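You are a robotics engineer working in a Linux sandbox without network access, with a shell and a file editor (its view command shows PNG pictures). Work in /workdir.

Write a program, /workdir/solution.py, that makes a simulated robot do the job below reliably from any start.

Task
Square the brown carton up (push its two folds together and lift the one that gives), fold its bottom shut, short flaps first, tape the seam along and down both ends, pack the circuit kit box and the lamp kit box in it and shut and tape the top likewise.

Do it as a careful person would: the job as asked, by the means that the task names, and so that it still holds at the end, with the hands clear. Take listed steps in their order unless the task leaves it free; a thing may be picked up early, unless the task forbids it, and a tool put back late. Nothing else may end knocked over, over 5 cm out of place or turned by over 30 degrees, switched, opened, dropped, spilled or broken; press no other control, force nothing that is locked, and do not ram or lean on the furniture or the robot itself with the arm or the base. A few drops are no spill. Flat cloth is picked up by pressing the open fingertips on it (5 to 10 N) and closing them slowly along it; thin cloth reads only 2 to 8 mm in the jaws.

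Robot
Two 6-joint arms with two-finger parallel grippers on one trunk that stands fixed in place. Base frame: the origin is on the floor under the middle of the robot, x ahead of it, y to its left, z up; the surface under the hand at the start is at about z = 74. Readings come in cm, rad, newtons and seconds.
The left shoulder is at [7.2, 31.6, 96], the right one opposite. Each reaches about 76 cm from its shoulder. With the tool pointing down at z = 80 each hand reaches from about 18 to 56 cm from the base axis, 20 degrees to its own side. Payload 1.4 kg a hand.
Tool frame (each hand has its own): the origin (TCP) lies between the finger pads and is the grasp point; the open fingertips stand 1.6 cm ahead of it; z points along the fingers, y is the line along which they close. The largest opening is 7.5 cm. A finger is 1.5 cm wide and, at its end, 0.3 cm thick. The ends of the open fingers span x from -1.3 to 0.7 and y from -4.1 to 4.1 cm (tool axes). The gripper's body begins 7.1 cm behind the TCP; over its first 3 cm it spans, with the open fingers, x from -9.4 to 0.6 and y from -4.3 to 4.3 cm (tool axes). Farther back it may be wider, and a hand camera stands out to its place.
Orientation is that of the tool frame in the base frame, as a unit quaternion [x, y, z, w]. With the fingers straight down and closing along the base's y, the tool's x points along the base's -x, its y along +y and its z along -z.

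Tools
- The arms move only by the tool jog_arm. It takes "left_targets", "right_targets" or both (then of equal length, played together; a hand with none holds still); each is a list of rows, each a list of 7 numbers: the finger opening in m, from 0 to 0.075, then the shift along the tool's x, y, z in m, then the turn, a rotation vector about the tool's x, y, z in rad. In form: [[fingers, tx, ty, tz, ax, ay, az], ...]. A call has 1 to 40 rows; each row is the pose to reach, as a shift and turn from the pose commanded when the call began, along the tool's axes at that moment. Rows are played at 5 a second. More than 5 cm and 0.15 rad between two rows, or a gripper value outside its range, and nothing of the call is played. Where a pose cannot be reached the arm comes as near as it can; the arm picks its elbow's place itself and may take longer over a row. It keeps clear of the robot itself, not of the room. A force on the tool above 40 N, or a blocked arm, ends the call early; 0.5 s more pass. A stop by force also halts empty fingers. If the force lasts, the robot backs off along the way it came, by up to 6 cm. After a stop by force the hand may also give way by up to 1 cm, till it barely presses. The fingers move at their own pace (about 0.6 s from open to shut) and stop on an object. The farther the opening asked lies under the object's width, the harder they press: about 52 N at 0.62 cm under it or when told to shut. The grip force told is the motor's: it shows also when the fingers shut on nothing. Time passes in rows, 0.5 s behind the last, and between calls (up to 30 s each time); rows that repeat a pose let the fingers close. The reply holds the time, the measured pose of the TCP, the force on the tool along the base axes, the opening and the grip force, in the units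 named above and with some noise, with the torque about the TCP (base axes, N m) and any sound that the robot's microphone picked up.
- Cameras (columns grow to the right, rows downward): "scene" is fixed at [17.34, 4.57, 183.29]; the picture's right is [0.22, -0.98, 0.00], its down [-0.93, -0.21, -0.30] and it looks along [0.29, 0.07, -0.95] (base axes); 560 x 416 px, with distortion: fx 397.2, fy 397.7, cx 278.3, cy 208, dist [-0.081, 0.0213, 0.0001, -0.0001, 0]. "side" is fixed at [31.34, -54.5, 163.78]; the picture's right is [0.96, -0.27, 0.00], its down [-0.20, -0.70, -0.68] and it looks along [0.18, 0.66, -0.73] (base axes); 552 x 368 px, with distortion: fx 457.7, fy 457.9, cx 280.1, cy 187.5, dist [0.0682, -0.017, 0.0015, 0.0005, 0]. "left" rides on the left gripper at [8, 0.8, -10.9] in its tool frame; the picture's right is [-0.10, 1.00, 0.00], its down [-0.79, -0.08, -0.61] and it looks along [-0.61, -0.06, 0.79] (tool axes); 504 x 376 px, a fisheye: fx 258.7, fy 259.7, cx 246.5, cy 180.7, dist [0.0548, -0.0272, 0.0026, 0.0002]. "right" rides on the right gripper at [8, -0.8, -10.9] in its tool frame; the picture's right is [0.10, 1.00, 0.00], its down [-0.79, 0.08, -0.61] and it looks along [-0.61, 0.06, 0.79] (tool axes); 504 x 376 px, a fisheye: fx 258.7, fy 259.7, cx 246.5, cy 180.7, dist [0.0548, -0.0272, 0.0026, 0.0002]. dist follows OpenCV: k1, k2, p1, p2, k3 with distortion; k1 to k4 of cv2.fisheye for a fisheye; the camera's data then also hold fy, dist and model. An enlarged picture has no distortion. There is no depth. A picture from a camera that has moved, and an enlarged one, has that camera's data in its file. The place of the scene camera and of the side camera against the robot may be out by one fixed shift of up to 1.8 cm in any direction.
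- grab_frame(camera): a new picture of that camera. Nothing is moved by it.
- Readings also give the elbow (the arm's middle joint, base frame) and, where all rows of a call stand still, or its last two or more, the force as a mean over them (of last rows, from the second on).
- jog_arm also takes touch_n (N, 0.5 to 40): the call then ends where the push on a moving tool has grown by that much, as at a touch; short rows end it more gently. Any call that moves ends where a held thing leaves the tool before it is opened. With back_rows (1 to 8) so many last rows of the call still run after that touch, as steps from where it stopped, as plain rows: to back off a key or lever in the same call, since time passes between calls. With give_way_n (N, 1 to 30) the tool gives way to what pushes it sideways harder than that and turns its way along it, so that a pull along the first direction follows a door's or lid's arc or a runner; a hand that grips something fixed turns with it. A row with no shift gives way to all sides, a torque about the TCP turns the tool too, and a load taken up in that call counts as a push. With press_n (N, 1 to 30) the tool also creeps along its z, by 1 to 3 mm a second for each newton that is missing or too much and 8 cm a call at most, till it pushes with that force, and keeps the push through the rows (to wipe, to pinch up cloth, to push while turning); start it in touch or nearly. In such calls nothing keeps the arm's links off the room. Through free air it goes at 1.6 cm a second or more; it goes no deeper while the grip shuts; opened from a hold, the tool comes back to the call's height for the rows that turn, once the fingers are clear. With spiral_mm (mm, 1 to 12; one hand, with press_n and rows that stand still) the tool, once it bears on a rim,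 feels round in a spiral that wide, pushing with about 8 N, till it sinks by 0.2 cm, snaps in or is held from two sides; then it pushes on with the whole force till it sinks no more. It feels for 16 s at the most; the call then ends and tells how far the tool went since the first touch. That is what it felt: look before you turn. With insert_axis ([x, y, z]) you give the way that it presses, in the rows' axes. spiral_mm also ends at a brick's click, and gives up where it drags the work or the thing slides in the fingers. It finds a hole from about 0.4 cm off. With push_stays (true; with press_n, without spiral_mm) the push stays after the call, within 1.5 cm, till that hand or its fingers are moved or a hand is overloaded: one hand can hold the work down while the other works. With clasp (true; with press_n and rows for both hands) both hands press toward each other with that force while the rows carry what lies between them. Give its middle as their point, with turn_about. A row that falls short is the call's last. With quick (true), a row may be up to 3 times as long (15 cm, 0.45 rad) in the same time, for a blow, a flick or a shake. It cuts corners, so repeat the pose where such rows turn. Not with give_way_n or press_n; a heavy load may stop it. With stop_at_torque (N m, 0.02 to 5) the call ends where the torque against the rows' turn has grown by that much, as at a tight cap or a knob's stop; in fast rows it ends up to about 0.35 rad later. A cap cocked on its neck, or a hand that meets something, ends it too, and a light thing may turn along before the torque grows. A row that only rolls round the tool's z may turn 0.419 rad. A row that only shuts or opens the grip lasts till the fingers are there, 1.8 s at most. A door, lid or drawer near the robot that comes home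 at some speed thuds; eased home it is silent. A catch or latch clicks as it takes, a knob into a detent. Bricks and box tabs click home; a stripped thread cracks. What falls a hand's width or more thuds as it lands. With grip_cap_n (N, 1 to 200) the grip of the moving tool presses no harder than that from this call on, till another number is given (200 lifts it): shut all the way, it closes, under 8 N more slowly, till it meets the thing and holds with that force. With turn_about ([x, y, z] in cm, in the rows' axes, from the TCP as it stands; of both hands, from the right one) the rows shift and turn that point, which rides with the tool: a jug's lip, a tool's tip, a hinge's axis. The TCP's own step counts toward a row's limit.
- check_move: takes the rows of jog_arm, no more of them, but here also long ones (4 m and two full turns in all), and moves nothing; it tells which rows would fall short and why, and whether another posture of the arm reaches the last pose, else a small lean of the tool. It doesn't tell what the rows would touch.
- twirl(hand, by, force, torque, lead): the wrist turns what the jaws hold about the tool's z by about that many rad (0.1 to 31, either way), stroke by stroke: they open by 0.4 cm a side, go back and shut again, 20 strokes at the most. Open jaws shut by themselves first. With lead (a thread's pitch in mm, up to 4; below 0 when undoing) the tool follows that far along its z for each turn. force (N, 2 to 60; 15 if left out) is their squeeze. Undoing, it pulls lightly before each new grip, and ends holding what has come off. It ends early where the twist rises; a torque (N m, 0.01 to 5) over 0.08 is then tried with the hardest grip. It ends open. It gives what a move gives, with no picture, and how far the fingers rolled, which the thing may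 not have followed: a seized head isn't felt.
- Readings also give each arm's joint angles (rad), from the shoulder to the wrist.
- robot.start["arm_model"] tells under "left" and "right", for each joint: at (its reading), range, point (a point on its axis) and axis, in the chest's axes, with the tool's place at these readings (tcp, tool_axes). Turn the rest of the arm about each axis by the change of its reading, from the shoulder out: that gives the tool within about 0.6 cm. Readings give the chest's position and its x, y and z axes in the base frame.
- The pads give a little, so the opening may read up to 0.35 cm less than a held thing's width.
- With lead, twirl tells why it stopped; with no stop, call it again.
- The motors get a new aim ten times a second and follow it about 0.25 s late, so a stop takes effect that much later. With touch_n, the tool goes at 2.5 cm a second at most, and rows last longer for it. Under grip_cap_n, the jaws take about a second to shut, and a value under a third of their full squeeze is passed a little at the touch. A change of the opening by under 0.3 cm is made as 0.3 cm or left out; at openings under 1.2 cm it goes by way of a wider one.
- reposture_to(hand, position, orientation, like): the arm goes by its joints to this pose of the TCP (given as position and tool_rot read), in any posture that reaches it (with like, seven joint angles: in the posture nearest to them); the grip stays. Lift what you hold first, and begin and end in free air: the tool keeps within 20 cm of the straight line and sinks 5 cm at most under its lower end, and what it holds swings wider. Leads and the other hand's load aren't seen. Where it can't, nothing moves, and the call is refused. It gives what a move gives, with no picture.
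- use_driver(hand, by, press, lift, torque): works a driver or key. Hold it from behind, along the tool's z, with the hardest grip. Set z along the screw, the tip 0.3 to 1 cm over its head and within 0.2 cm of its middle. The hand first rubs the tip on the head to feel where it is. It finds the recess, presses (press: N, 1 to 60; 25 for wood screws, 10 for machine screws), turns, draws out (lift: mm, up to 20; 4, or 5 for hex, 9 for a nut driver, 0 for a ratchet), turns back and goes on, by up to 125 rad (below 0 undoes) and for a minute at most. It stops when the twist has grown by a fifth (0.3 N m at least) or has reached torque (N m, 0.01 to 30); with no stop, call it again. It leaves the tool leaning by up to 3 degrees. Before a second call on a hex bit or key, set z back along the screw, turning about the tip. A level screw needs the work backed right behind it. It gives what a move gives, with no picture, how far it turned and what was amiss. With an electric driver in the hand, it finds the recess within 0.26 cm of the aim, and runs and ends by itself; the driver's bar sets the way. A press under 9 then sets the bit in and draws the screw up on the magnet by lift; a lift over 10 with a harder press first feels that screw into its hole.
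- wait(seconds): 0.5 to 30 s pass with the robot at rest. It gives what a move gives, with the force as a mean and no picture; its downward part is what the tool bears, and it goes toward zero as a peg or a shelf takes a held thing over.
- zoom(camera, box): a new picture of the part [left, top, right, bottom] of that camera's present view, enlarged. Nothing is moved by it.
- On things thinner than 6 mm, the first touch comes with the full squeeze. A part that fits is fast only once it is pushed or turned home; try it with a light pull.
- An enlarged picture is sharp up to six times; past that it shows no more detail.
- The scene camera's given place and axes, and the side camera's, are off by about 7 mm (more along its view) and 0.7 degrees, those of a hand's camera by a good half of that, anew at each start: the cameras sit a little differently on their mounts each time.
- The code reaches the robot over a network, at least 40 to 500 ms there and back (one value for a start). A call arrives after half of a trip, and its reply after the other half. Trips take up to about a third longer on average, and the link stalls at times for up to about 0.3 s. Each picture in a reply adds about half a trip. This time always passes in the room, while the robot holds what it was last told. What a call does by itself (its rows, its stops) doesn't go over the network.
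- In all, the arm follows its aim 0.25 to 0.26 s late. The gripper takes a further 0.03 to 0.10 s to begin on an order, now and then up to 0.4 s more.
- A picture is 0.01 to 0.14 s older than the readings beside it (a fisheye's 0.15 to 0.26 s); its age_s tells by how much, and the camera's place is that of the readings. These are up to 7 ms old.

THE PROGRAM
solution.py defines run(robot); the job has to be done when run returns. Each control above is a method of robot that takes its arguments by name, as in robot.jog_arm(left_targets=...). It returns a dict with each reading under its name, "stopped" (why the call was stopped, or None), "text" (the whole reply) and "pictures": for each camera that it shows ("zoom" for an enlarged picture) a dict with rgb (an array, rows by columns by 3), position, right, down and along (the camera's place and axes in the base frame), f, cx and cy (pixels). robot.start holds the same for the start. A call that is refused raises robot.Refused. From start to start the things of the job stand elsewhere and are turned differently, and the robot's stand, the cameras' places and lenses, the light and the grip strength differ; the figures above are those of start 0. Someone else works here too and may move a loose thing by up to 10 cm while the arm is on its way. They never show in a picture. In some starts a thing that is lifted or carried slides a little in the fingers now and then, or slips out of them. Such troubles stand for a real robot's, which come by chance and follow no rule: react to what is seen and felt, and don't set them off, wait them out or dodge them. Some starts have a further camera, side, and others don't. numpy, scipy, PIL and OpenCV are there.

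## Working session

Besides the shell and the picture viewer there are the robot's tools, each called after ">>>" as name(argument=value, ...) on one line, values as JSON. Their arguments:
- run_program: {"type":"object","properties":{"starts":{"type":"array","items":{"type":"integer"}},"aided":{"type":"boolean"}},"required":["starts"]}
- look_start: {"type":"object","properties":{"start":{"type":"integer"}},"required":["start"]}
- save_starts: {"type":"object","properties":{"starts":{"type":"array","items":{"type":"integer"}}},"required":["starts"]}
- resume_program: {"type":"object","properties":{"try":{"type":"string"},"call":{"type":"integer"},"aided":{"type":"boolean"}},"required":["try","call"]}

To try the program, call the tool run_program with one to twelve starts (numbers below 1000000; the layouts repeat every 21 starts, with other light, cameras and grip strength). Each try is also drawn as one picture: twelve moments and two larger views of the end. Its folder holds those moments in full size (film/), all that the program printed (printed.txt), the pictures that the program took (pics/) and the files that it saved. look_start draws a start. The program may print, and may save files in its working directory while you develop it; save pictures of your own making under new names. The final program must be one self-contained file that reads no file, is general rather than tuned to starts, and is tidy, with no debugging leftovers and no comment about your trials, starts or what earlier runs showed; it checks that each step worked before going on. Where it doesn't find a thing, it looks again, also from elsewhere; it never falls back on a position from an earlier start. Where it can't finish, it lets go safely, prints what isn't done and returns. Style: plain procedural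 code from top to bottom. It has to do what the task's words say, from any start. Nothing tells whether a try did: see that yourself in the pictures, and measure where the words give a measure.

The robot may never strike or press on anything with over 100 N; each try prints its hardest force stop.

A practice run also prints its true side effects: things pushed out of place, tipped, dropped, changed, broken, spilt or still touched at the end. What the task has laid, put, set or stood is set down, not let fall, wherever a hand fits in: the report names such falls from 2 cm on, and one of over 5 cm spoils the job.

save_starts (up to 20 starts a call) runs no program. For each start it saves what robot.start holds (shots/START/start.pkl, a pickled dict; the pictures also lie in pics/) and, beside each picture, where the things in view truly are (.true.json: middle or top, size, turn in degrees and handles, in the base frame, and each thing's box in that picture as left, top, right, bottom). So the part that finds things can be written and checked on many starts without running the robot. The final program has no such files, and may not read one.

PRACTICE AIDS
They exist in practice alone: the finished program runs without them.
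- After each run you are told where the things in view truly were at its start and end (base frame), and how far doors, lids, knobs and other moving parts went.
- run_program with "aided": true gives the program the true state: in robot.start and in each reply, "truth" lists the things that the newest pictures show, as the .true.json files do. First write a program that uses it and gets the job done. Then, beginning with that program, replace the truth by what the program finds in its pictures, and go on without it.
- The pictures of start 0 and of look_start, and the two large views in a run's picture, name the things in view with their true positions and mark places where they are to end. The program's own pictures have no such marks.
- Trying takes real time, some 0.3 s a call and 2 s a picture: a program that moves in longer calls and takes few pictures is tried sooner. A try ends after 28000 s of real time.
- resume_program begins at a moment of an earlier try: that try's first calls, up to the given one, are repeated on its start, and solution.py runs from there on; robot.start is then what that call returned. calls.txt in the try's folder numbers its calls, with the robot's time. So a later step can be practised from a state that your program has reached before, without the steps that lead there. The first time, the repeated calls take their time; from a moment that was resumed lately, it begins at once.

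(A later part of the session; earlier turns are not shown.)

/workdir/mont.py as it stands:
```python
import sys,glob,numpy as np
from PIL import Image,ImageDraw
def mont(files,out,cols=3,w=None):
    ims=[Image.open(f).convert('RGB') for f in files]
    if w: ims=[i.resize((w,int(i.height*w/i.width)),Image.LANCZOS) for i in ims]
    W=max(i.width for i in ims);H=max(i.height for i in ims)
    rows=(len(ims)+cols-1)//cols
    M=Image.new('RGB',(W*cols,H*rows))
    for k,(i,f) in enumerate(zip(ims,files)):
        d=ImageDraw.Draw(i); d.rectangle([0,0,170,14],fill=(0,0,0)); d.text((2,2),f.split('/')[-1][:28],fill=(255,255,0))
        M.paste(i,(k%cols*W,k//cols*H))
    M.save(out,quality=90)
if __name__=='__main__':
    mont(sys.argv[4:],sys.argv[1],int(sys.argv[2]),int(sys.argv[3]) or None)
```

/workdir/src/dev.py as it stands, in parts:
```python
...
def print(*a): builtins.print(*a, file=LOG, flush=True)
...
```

```bash
cd /workdir && python3 - <<'EOF'
import glob
for s in [120,121,122,123,124,125,126,127,128,129,130,140]:
    L=[l.split() for l in open(f'runs/118_start{s}/calls.txt')]
    w=[int(l[0]) for l in L if l[3]=='wait']
    print(s,'waits at',w,'end',L[-1][0],'| to 1st fold',w[0],'bottom tape+pack',w[2]-w[1],'top tape',int(L[-1][0])-w[3])
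def pat(s,a,b):
    L=[l.split() for l in open(f'runs/118_start{s}/calls.txt')]
    print(s,a,''.join({'jog_arm':'j','zoom':'z','grab_frame':'G','wait':'W','reposture_to':'R'}[l[3]] for l in L[a:b]))
for s in (128,120,121,125,129,140,122,130,126,123): pat(s,38,700)
EOF
```

```text
120 waits at [133, 144, 341, 352] end 456 | to 1st fold 133 bottom tape+pack 197 top tape 104
121 waits at [116, 127, 377, 388] end 499 | to 1st fold 116 bottom tape+pack 250 top tape 111
122 waits at [104, 115, 320, 330] end 442 | to 1st fold 104 bottom tape+pack 205 top tape 112
123 waits at [119, 128, 328, 339] end 438 | to 1st fold 119 bottom tape+pack 200 top tape 99
124 waits at [116, 127, 316, 327] end 431 | to 1st fold 116 bottom tape+pack 189 top tape 104
125 waits at [185, 196, 481, 491] end 593 | to 1st fold 185 bottom tape+pack 285 top tape 102
126 waits at [114, 125, 330, 340] end 442 | to 1st fold 114 bottom tape+pack 205 top tape 102
127 waits at [119, 130, 319, 329] end 432 | to 1st fold 119 bottom tape+pack 189 top tape 103
128 waits at [99, 109, 298, 309] end 411 | to 1st fold 99 bottom tape+pack 189 top tape 102
129 waits at [162, 171, 361, 372] end 475 | to 1st fold 162 bottom tape+pack 190 top tape 103
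130 waits at [128, 139, 333, 344] end 448 | to 1st fold 128 bottom tape+pack 194 top tape 104
140 waits at [116, 127, 367, 378] end 479 | to 1st fold 116 bottom tape+pack 240 top tape 101
128 38 zjzzzzjzzjjjjjjjjzjzzjjjjjjjjjjjjjjjjjjjjjjzzjjjjjjjjzzjjjjjWjjjjjzjjjWjzjjjjjjjjjjjjjjjjjjjzzzjzGjjjGjjGjjjjzGjGjjjjjjzGjjzGjjjjzGjzGjzGjzGjjzGjjzGjjjjjjjjGjjjjjjjjjjjzzjGjzzjjjjjjjjjjjjjjjzjzjjjjjjjjzzzjzGjjjjjzjjjjjjjjjzzjGjzzjzGjjjjjzjjjjjjjjjzzjGjzzjjjjjWjjjjjzjjjjWjzjjjjjjjjjjjjjjjjjjzzzjzGjjjjGjjGjjjjzGjGjjjjjjjzGjjzGjjjjzGjzGjzGjzGjjzGjjzGjjjjjjjjGjjjjjjjjjjzzjGj
120 38 GGjGGjGGjGGjzzzjzzjzjzjzjzzzzjzzzjzGjjjjjjjjjzzzzjzzjjjjjjjjjjjjjjjjjjjjjjjjzzjjjjjjjjjzzjjjjjWjjjjjzjjjjWjzjjjjjjjjjjjjjjjjjjzzzjzGjjjGjjGjjjjzGjGjjjjjzGjjzGjjjjzGjzGjzGjzGjjzGjjzGjjjjjjjjGjjjjjjjjjjzzjGjzzjjjjjjjjjjjjjjjzjzjjjjjjjjjzzzjzGjjjjjzjjjjjjjjjzzjGjzzjzGzzzzjzzjzGjjjjjzjjjjjjjjjzzjGjzzjjjjjWjjjjjzjjjjWjzjjjjjjjjjjjjjjjjjjjzzzjzGjjjjGjjGjjjjzGjGjjjjjjjzGjjzGjjjjzGjzGjzGjzGjjzGjjzGjjjjjjjjGjjjjjjjjjjjzzjGj
121 38 zjzzzjzGjjjjjjjjjzzzjzzjjjjjjjjjzjzzjjjjjjjjjjjjjjjjjjjjjjjjzzjjjjjjjjzzjjjjjWjjjjjzjjjjWjzjjjjjjjjjjjjjjjjjjzzzzzjzzjzGjjjGjjGjjjjzGjGjjjjjjzGjjzGjjjjzGjzGjzGjzGjjzGjjzGjjjjjjjjGjjjjjjjjjjjzzjGjzjjjjjjjjjjjjjjjzjzjjjjjjjjjzzzzzjzGjjjjjjjjjzzzzjzGjjjjjjzjjjjjjjjjzzjGjzzzjjjjjjjjjzzzjzGjjjjjjjjjjzzzjzGjjjjjzjjjjjjjjjzzjGjjjjjjjjjjzzjjjjjWjjjjjzjjjjWjzjjjjjjjjjjjjjjjjjjjzzzzzjzzjzGjjjGjjGjjjjzGjGjjjjjjjzGjjzGjjjjzGjzGjzGjzGjjzGjjzGjzGjjjjjjjjGjjjjjjjjjjjzzjGj
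125 38 zjzzzjzGjjjjjjjjjjzzzjzzjjjjjjjjzjzzjjjjjjjjjjjjjjjjjjjjjjjjzzjzGjjjjjjjjjjzjjjjjjjjjjzzzjzGjjjjjjjjjjzzjzGjjjjjjjjjzjjjjjjjjjjjzzjjjjjjjjjzzjjjjjWjjjjjzjjjjWjzjjjjjjjjjjjjjjjjjjzzzjzGjjjGjjGjjjjzGjGjjjjjjjjzGjjzGjjjjzGjzGjzGjzGjjzGjjzGjjjjjjjGjjjjRjjjjzzzzzjzGjjjGjjGjjjjzGjGjjjjjjjjzGjjzGjjjjzGjzGjzGjzGjjzGjjzGjjjjjjjjGjjjjjjjjjjjzzjGjzzjjjjjjjjjjjjjjjzjzjjjjjjjjjzzzjzGjjjjjjzjjjjjjjjjzzjGjzzzjzGjjjjjjjjjzzzjzGjjjjjzjjjjjjjjjzzjGjzzjjjjjWjjjjjzjjjWjzjjjjjjjjjjjjjjjjjjjzzzjzGjjjjGjjGjjjjzGjGjjjjjjzGjjzGjjjjzGjzGjzGjzGjjzGjjzGjjjjjjjjGjjjjjjjjjjzzjGj
129 38 zzzzzzzjzzzzzzzjGGjGGjGGjGGjGGjGGjGGjGGjzzzjzzzjzGjjjjjjjjjjzzjzGjjjjjjjjjjzzzzjzzjjjjjjjjjjjjjjjjjjjjjjjjzzjjjjjjjjzzjjjjjWjjjjjzjjWjzjjjjjjjjjjjjjjjjjjzzzjzGjjjjGjjGjjjzGjGjjjjjjjjjzGjjzGjjjjzGjzGjzGjzGjjzGjjzGjjjjjjjjGjjjjjjjjjjzzjGjzzjjjjjjjjjjjjjjjzjzjjjjjjjjjzzzjzGjjjjjzjjjjjjjjjzzjGjzzjzGjjjjzjjjjjjjjjzzjGjzzjjjjjWjjjjjzjjjjWjzjjjjjjjjjjjjjjjjjjjzzzjzGjjjGjjGjjjjzGjGjjjjjjjzGjjzGjjjjzGjzGjzGjzGjjzGjjzGjjjjjjjjGjjjjjjjjjjjzzjGj
140 38 zjzzzjzGjjjjjjjjjjzzzjzzjjjjjjjjzjzzjjjjjjjjjjjjjjjjjjjjjjjzzjjjjjjjjjzzjjjjjWjjjjjzjjjjWjzjjjjjjjjjjjjjjjjjjzzzjzGjjjGjjGjjjjzGjGjjjjjjzGjjzGjjjjzGjzGjzGjzGjjzGjjzGjjjjjjjjGjjjjjjjjjjzzjGjzjjjjjjjjjjjjjjjzjzjjjjjjjjjzzzzzjzGjjjjjjjjjjzzzzjzGjjjjzjjjjjjjjjzzjGjzzzjjjjjjjjzzzjzGjjjjjjjjjzzzjzGjjjjzjjjjjjjjjzzjGjjjjjjjjjjzzjjjjjWjjjjjzjjjjWjzjjjjjjjjjjjjjjjjjjjzzzjzGjjjGjjGjjjjzGjGjjjjjzGjjzGjjjjzGjzGjzGjzGjjzGjjzGjjjjjjjjGjjjjjjjjjjjzzjGj
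122 38 zjzzzjzGjjjjjjjjjzzzzjzzjjjjjjjjjjjjjjjjjjjjjjjzzjjjjjjjjjzzjjjjjWjjjjjzjjjjWjzjjjjjjjjjjjjjjjjjjjzzzjzGjjjjGjjGjjjjzGjGjjjjjjzGjjzGjjjjzGjzGjzGjzGjjzGjjzGjjjjjjjjGjjjjjjjjjjjzzjGjzzjjjjjjjjjjjjjjjzjzjjjjjjjjjzzzjzGjjjjzjjjjjjjjjzzjGjzzzjzGjjjjjjjjjzzzjzGjjjjzjjjjjjjjjzzjGjzzjjjjjWjjjjjzjjjWjzjjjjjjjjjjjjjjjjjjjzzjjjjjjjjjjjzzjzGjjjGjjGjjjjzGjGjjjjjzGjjzGjjjjzGjzGjzGjzGjjzGjjzGjjjjjjjjGjjjjjjjjjjzzjGj
130 38 zjzzzjzGjjjjjjjjjjzzzjzzjjjjjjjjzjzzjjjjjjjjjjjjjjjjjjjjjjjjzjjjjjjjjjjzzjjjjjjjjjzzjjjjjWjjjjjzjjjjWjzjjjjjjjjjjjjjjjjjjjzzzzzjzzjzGjjjGjjGjjjjzGjGjjjjjjjzGjjzGjjjjzGjzGjzGjzGjjzGjjzGjjjjjjjGjjjjjjjjjjjzzjGjzjjjjjjjjjjjjjjjzjzjjjjjjjjjzzzjzGjjjjjzjjjjjjjjjzzjGjzzjzGjjjjjzjjjjjjjjjzzjGjzzjjjjjWjjjjjzjjjjWjzjjjjjjjjjjjjjjjjjjjzzzjzGjjjjGjjGjjjjzGjGjjjjjjjjzGjjzGjjjjzGjzGjzGjzGjjzGjjzGjjjjjjjjGjjjjjjjjjjzzjGj
126 38 zjzzzzjzzjjjjjjjjjzjzzjjjjjjjjjjjjjjjjjjjjjjjjzjjjjjjjjjjjzzjjjjjjjjzzjjjjjWjjjjjzjjjjWjzjjjjjjjjjjjjjjjjjjjzzzjzGjjjGjjGjjjzGjGjjjjjjjzGjjzGjjjjzGjzGjzGjzGjjzGjjzGjjjjjjjjGjjjjjjjjjjzzjGjzzjjjjjjjjjjjjjjjzjzjjjjjjjjjzzzjzGjjjjjzjjjjjjjjjzzjGjzzzjzGjjjjjjjjjjzzzjzGjjjjzjjjjjjjjjzzjGjzzjjjjjWjjjjjzjjjWjzjjjjjjjjjjjjjjjjjjjzzzjzGjjjGjjGjjjjzGjGjjjjjjzGjjzGjjjjzGjzGjzGjzGjjzGjjzGjjjjjjjjGjjjjjjjjjjjzzjGj
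123 38 zjzzzjzGjjjjjjjjjzzzjzzjjjjjjjjjjzjzzjjjjjjjjjjjjjjjjjjjjjjjjzzjjjjjjjjjjzzjjjjjWjjjjjzjjWjzjjjjjjjjjjjjjjjjjjjzzzjzGjjjGjjGjjjjzGjGjjjjjjjjjzGjjzGjjjjzGjzGjzGjzGjjzGjjzGjjjjjjjGjjjjjjjjjjjzzjGjzzjjjjjjjjjjjjjjjzjzjjjjjjjjjzzzjzGjjjjzjjjjjjjjjzzjGjzzjzGjjjjjzjjjjjjjjjzzjGjjjjjjjjjjzzjjjjjWjjjjjzjjjjWjzjjjjjjjjjjjjjjjjjjjzzzjzGjjjGjjGjjjjzGjGjjjjjzGjjzGjjjjzGjzGjzGjzGjjzGjjzGjjjjjjjGjjjjjjjjjjzzjGj
```

View /workdir/runs/118_start125/film.png

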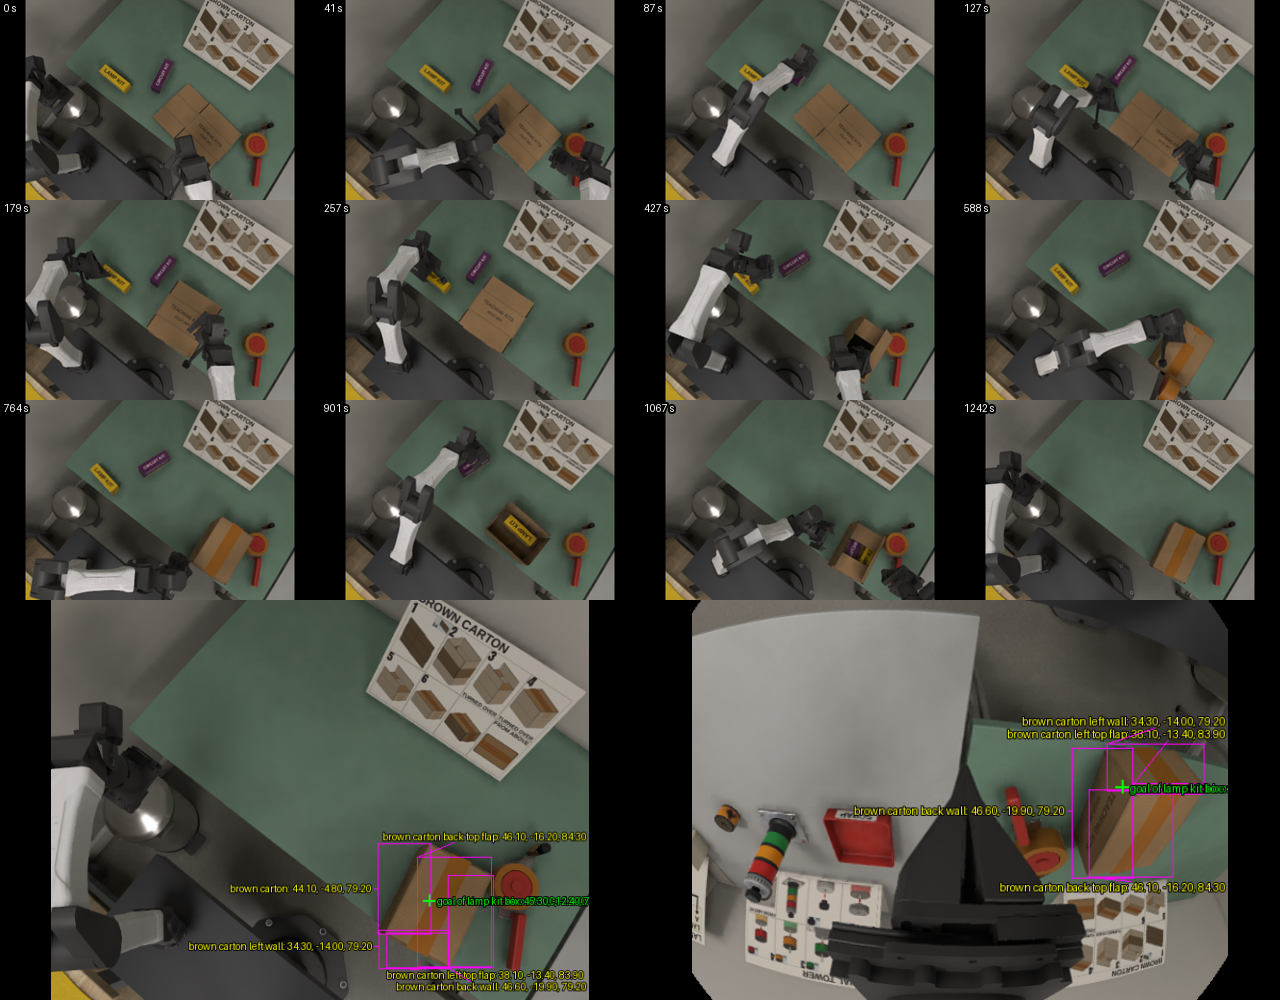

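```bash
cd /workdir && grep -n reposture runs/118_start125/calls.txt; sed -n 280,298p runs/118_start125/calls.txt | tr '\n' ';'; echo; ls runs/118_start125/pics/*.png | awk -F/ '{print $NF}' | awk -F_ '$1>=300 && $1<=350' | tr '\n' ' '; grep -n "def well_taped" -A26 solution.py; grep -n "^def tape" -A16 solution.py | head -60; grep -n "def after_drop" -A16 solution.py
```

```text
287:287 608.7 s reposture_to
280 590.2 s jog_arm;281 592.3 s jog_arm;282 592.5 s grab_frame;283 596.5 s jog_arm;284 598.4 s jog_arm;285 600.8 s jog_arm;286 607.9 s jog_arm;287 608.7 s reposture_to;288 610.6 s jog_arm;289 614.8 s jog_arm;290 615.6 s jog_arm;291 620.2 s jog_arm;292 620.4 s zoom;293 620.8 s zoom;294 621.1 s zoom;295 621.4 s zoom;296 621.9 s zoom;297 626.6 s jog_arm;298 626.8 s zoom;
301_zoom.png 302_right.png 305_zoom.png 306_right.png 308_zoom.png 309_right.png 312_zoom.png 313_right.png 316_zoom.png 317_right.png 326_right.png 337_zoom.png 338_zoom.png 339_zoom.png 340_zoom.png 341_zoom.png 343_zoom.png 344_right.png 348_right.png 1672:def well_taped():
1673-    """Look at the seam, and with the left hand at the near wall; tell whether the tape runs all along and down them."""
1674-    park(*HANDS)
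1675-    see_flaps(90, (90, 90), (46, 46))
1676-    if np.mean(tape_seen(look_at("carton"), [(s, 0) for s in np.linspace(-10, 10, 11)])) < 0.8:
1677-        return False
1678-    set_carton(STATE["top"], 90, 90, 90)
1679-    for view in (frame([16, -7, 3], tool(140, 40, -60)), frame([18, -4, 5], tool(150, 48, -50))):
1680-        travel(left=(raised("left", deck() @ view, 1), 0))
1681-        seen = np.mean(tape_seen(look("left"), [(11.2, h) for h in (-1, -1.6, -2.2, -2.8, -3.4)])) > 0.7
1682-        if seen:
1683-            break
1684-    park("left")
1685-    return seen
1686-
1687-
1688-# ---------------------------------------------------------------- moving the standing carton
1689-
1690-def clasp(W, s, height, roll, out=0.0, force=0.0):
1691-    """Both hands' fingertips on the long walls: at a small roll they hold the carton fast, at a large one it can swing."""
1692-    return {hand: (W @ tip([s, k * (7.7 + out), height], tool(-125 * k, 30, roll * k)), 0, force * (0.07 * UP - k * W[:3, 1])) for hand, k in SIGN.items()}
1693-
1694-
1695-def together(*stations):
1696-    return {hand: [station[hand] for station in stations] for hand in HANDS}
1697-
1698-
1610:def tape():
1611-    """Lay one strip up the far wall, along the seam and down the near wall, and cut it; tell whether the tape was heard
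1612-    to run on the far wall, which no camera sees."""
1613-    W = deck()
1614-    R = W[:3, :3]
1615-    move(right=swing("right", ARM["right"]["aim"], rolling(W, -14.5, 3, 30)[0], 3) + [rolling(W, -14.5, -2, 22)], hold=1)
1616-    follow_gun()
1617-    move(left=(ARM["left"]["aim"], None, -33 * UP), right=rolling(W, -13.6, -4, 17), step=0.5, hold=1, learn=["right"])
1618-    settle("right", rounds=2, within=0.3)
1619-    heard = len(STATE["heard"])
1620-    push = stick(-12.4, -4, 17, 0)
1621-    for h, lean in ((-2.8, 18), (-1.6, 20), (-0.4, 23)):
1622-        roll_to(-12.4, h, lean, push, 2, learn=())
1623-    track()
1624-    roll_to(-12.4, 3, 25, learn=())
1625-    on_far_wall = STATE["heard"][heard:].count("rip") >= 2
1626-    land()
--
1660:def tape_seen(picture, line):
1661-    """For each point of a line in the seam's plane, whether it is more orange there than the card to either side."""
1662-
1663-    def colours(offsets):
1664-        points = at(deck(), [[(s, y, h) for y in offsets] for s, h in line])
1665-        return cv2.remap(chroma(picture), project(picture, points).astype(np.float32), None, cv2.INTER_LINEAR)
1666-
1667-    card = np.median(colours(np.r_[-6:-4.4:0.25, 4.5:6.1:0.25]), axis=1)
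1668-    more = np.array([np.mean(colours(side * np.linspace(0.4, 1, 7)), axis=1) - card for side in (-1, 1)])
1669-    return ((more[..., 0] > 0.045) | (more[..., 1] < -0.18)).all(0)
1670-
1671-
1672-def well_taped():
1673-    """Look at the seam, and with the left hand at the near wall; tell whether the tape runs all along and down them."""
1674-    park(*HANDS)
1675-    see_flaps(90, (90, 90), (46, 46))
1676-    if np.mean(tape_seen(look_at("carton"), [(s, 0) for s in np.linspace(-10, 10, 11)])) < 0.8:
--
1998:def tape_shut():
1999-    on_far_wall = False
2000-    for _ in range(4):
2001-        take_stock()
2002-        line_up()
2003-        try:
2004-            take_gun()
2005-            hold_shut()
2006-            on_far_wall |= tape()
2007-            put_back("right", STATE["home"])
2008-        except Dropped:
2009-            after_drop("right")
2010-            move(left=raised("left", ARM["left"]["aim"], max(0, TABLE + STATE["top"] + 9 - ARM["left"]["aim"][2, 3])), step=1.5, fresh=True)
2011-        if well_taped() and on_far_wall:
2012-            return
2013-    raise Stuck("the tape does not run all along the seam and down both ends")
2014-
919:def after_drop(hand):
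920-    """Take a hand that has lost its load up and away, without closing it on anything."""
921-    move(**{hand: (raised(hand, ARM[hand]["aim"], 8), 6)}, step=1.5, fresh=True, grip_cap_n=200)
922-    park(hand)
923-
924-
925-def kit_grasp(flip, pitch, along):
926-    return frame([0, 0, 0], rot("z", flip)) @ frame([along, 0, 3.9 + max(0, 38 - pitch) / 8], tool(0, pitch))
927-
928-
929-def askew(grasp, skew):
930-    """A grasp turned about the upright; the closing jaws turn the box into line with them."""
931-    return frame(grasp[:3, 3], rot("z", skew) @ grasp[:3, :3])
932-
933-
934-def take_kit(hand, name, grasp):
935-    """Grip a kit box, gently enough not to crush it; tell whether it is held."""
```

```bash
cd /workdir && P=runs/118_start125/pics; python3 mont.py /tmp/m.jpg 3 440 $P/326_right.png $P/337_zoom.png $P/338_zoom.png $P/340_zoom.png $P/341_zoom.png $P/344_right.png; sed -n 1626,1658p solution.py
```

```text
    land()
    move(left=[shifted("left", R @ [0.5, -2, 3.5]), shifted("left", R @ [-1, -13, 8])], fresh=True)
    move(left=swing("left", ARM["left"]["aim"], frame(R @ [3, -16, 8]) @ on_tape(deck(), 0)[0], 3))
    for s, lean in ((-3, 36), (2, 42), (7, 45)):
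        track()
        roll_to(s, 1.2, lean, 0, -10)
    track()
    move(left=[on_tape(deck(), 4), on_tape(deck(), 1)], hold=1)
    move(left=on_tape(deck(), 0, 24), step=0.6, hold=1, learn=["left"])
    track()
    roll_to(10.3, 1.2, 47, 0, -8)
    for end in (12.4, 13.4, 14.4):
        reach_past(end + 0.8, 1.2, 49)
        roll_to(end + 0.6, -1, 50)
        if roller(deck())[2] < 0.3:
            break
    roll_to(end + 0.5, -2.5, 50)
    push = stick(end, -2.5, 50.5, -1)
    for h, lean in ((-3.8, 50), (-5, 49)):
        roll_to(end, h, lean, push, -2)
    heard = len(STATE["heard"])
    for lean in (45, 40, 35, 30):
        roll_to(end, -5, lean, -8)
        if "snap" in STATE["heard"][heard:]:
            break
    follow_gun()
    W = deck()
    above = rolling(W, 12, 5, 46)[0]
    move(right=[rolling(W, end + 1.6, -4, 42), rolling(W, end + 1.1, 2, 46), above], step=1, fresh=True)
    move(right=swing("right", above, aside("right", above, -25), 3))
    move(left=[shifted("left", 4 * UP), shifted("left", R @ [0, -14, 8])], fresh=True)
    return on_far_wall
```

View /tmp/m.jpg

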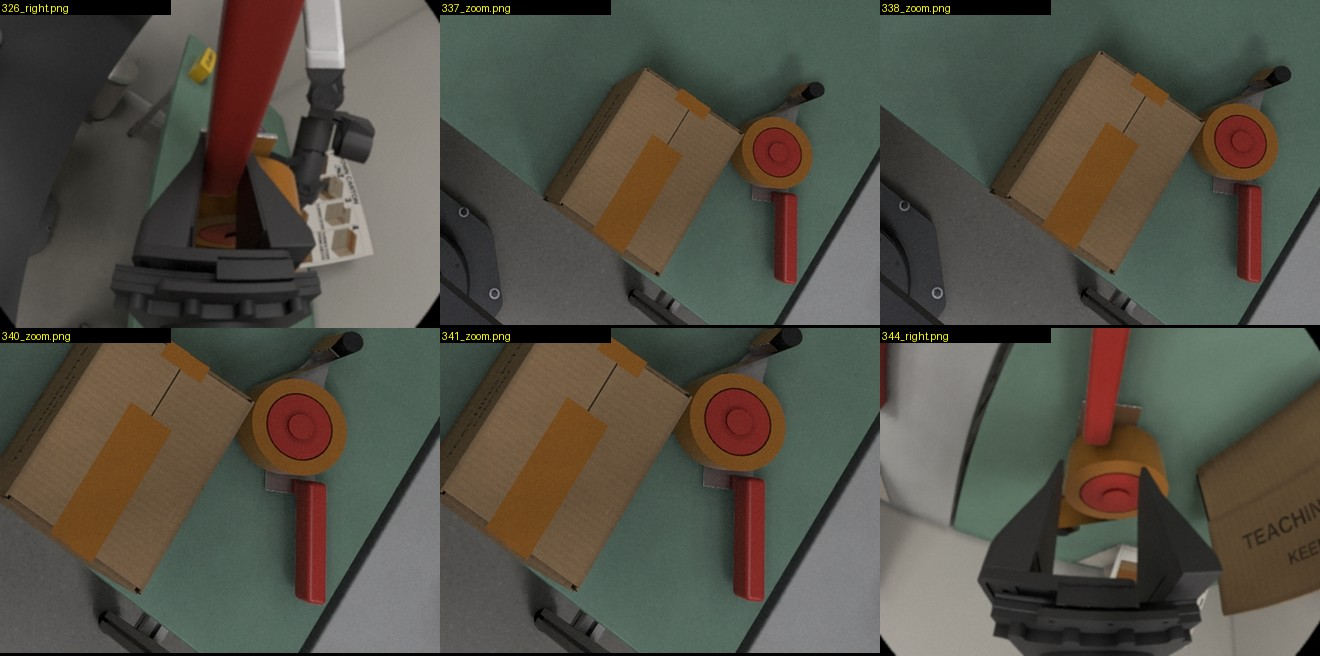

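```bash
cd /workdir && cmp solution.py old/final_118.py && cmp solution.py runs/118_start140/solution.py && python3 -c "import ast;ast.parse(open('solution.py').read());print('ok')"
```

```text
ok
```

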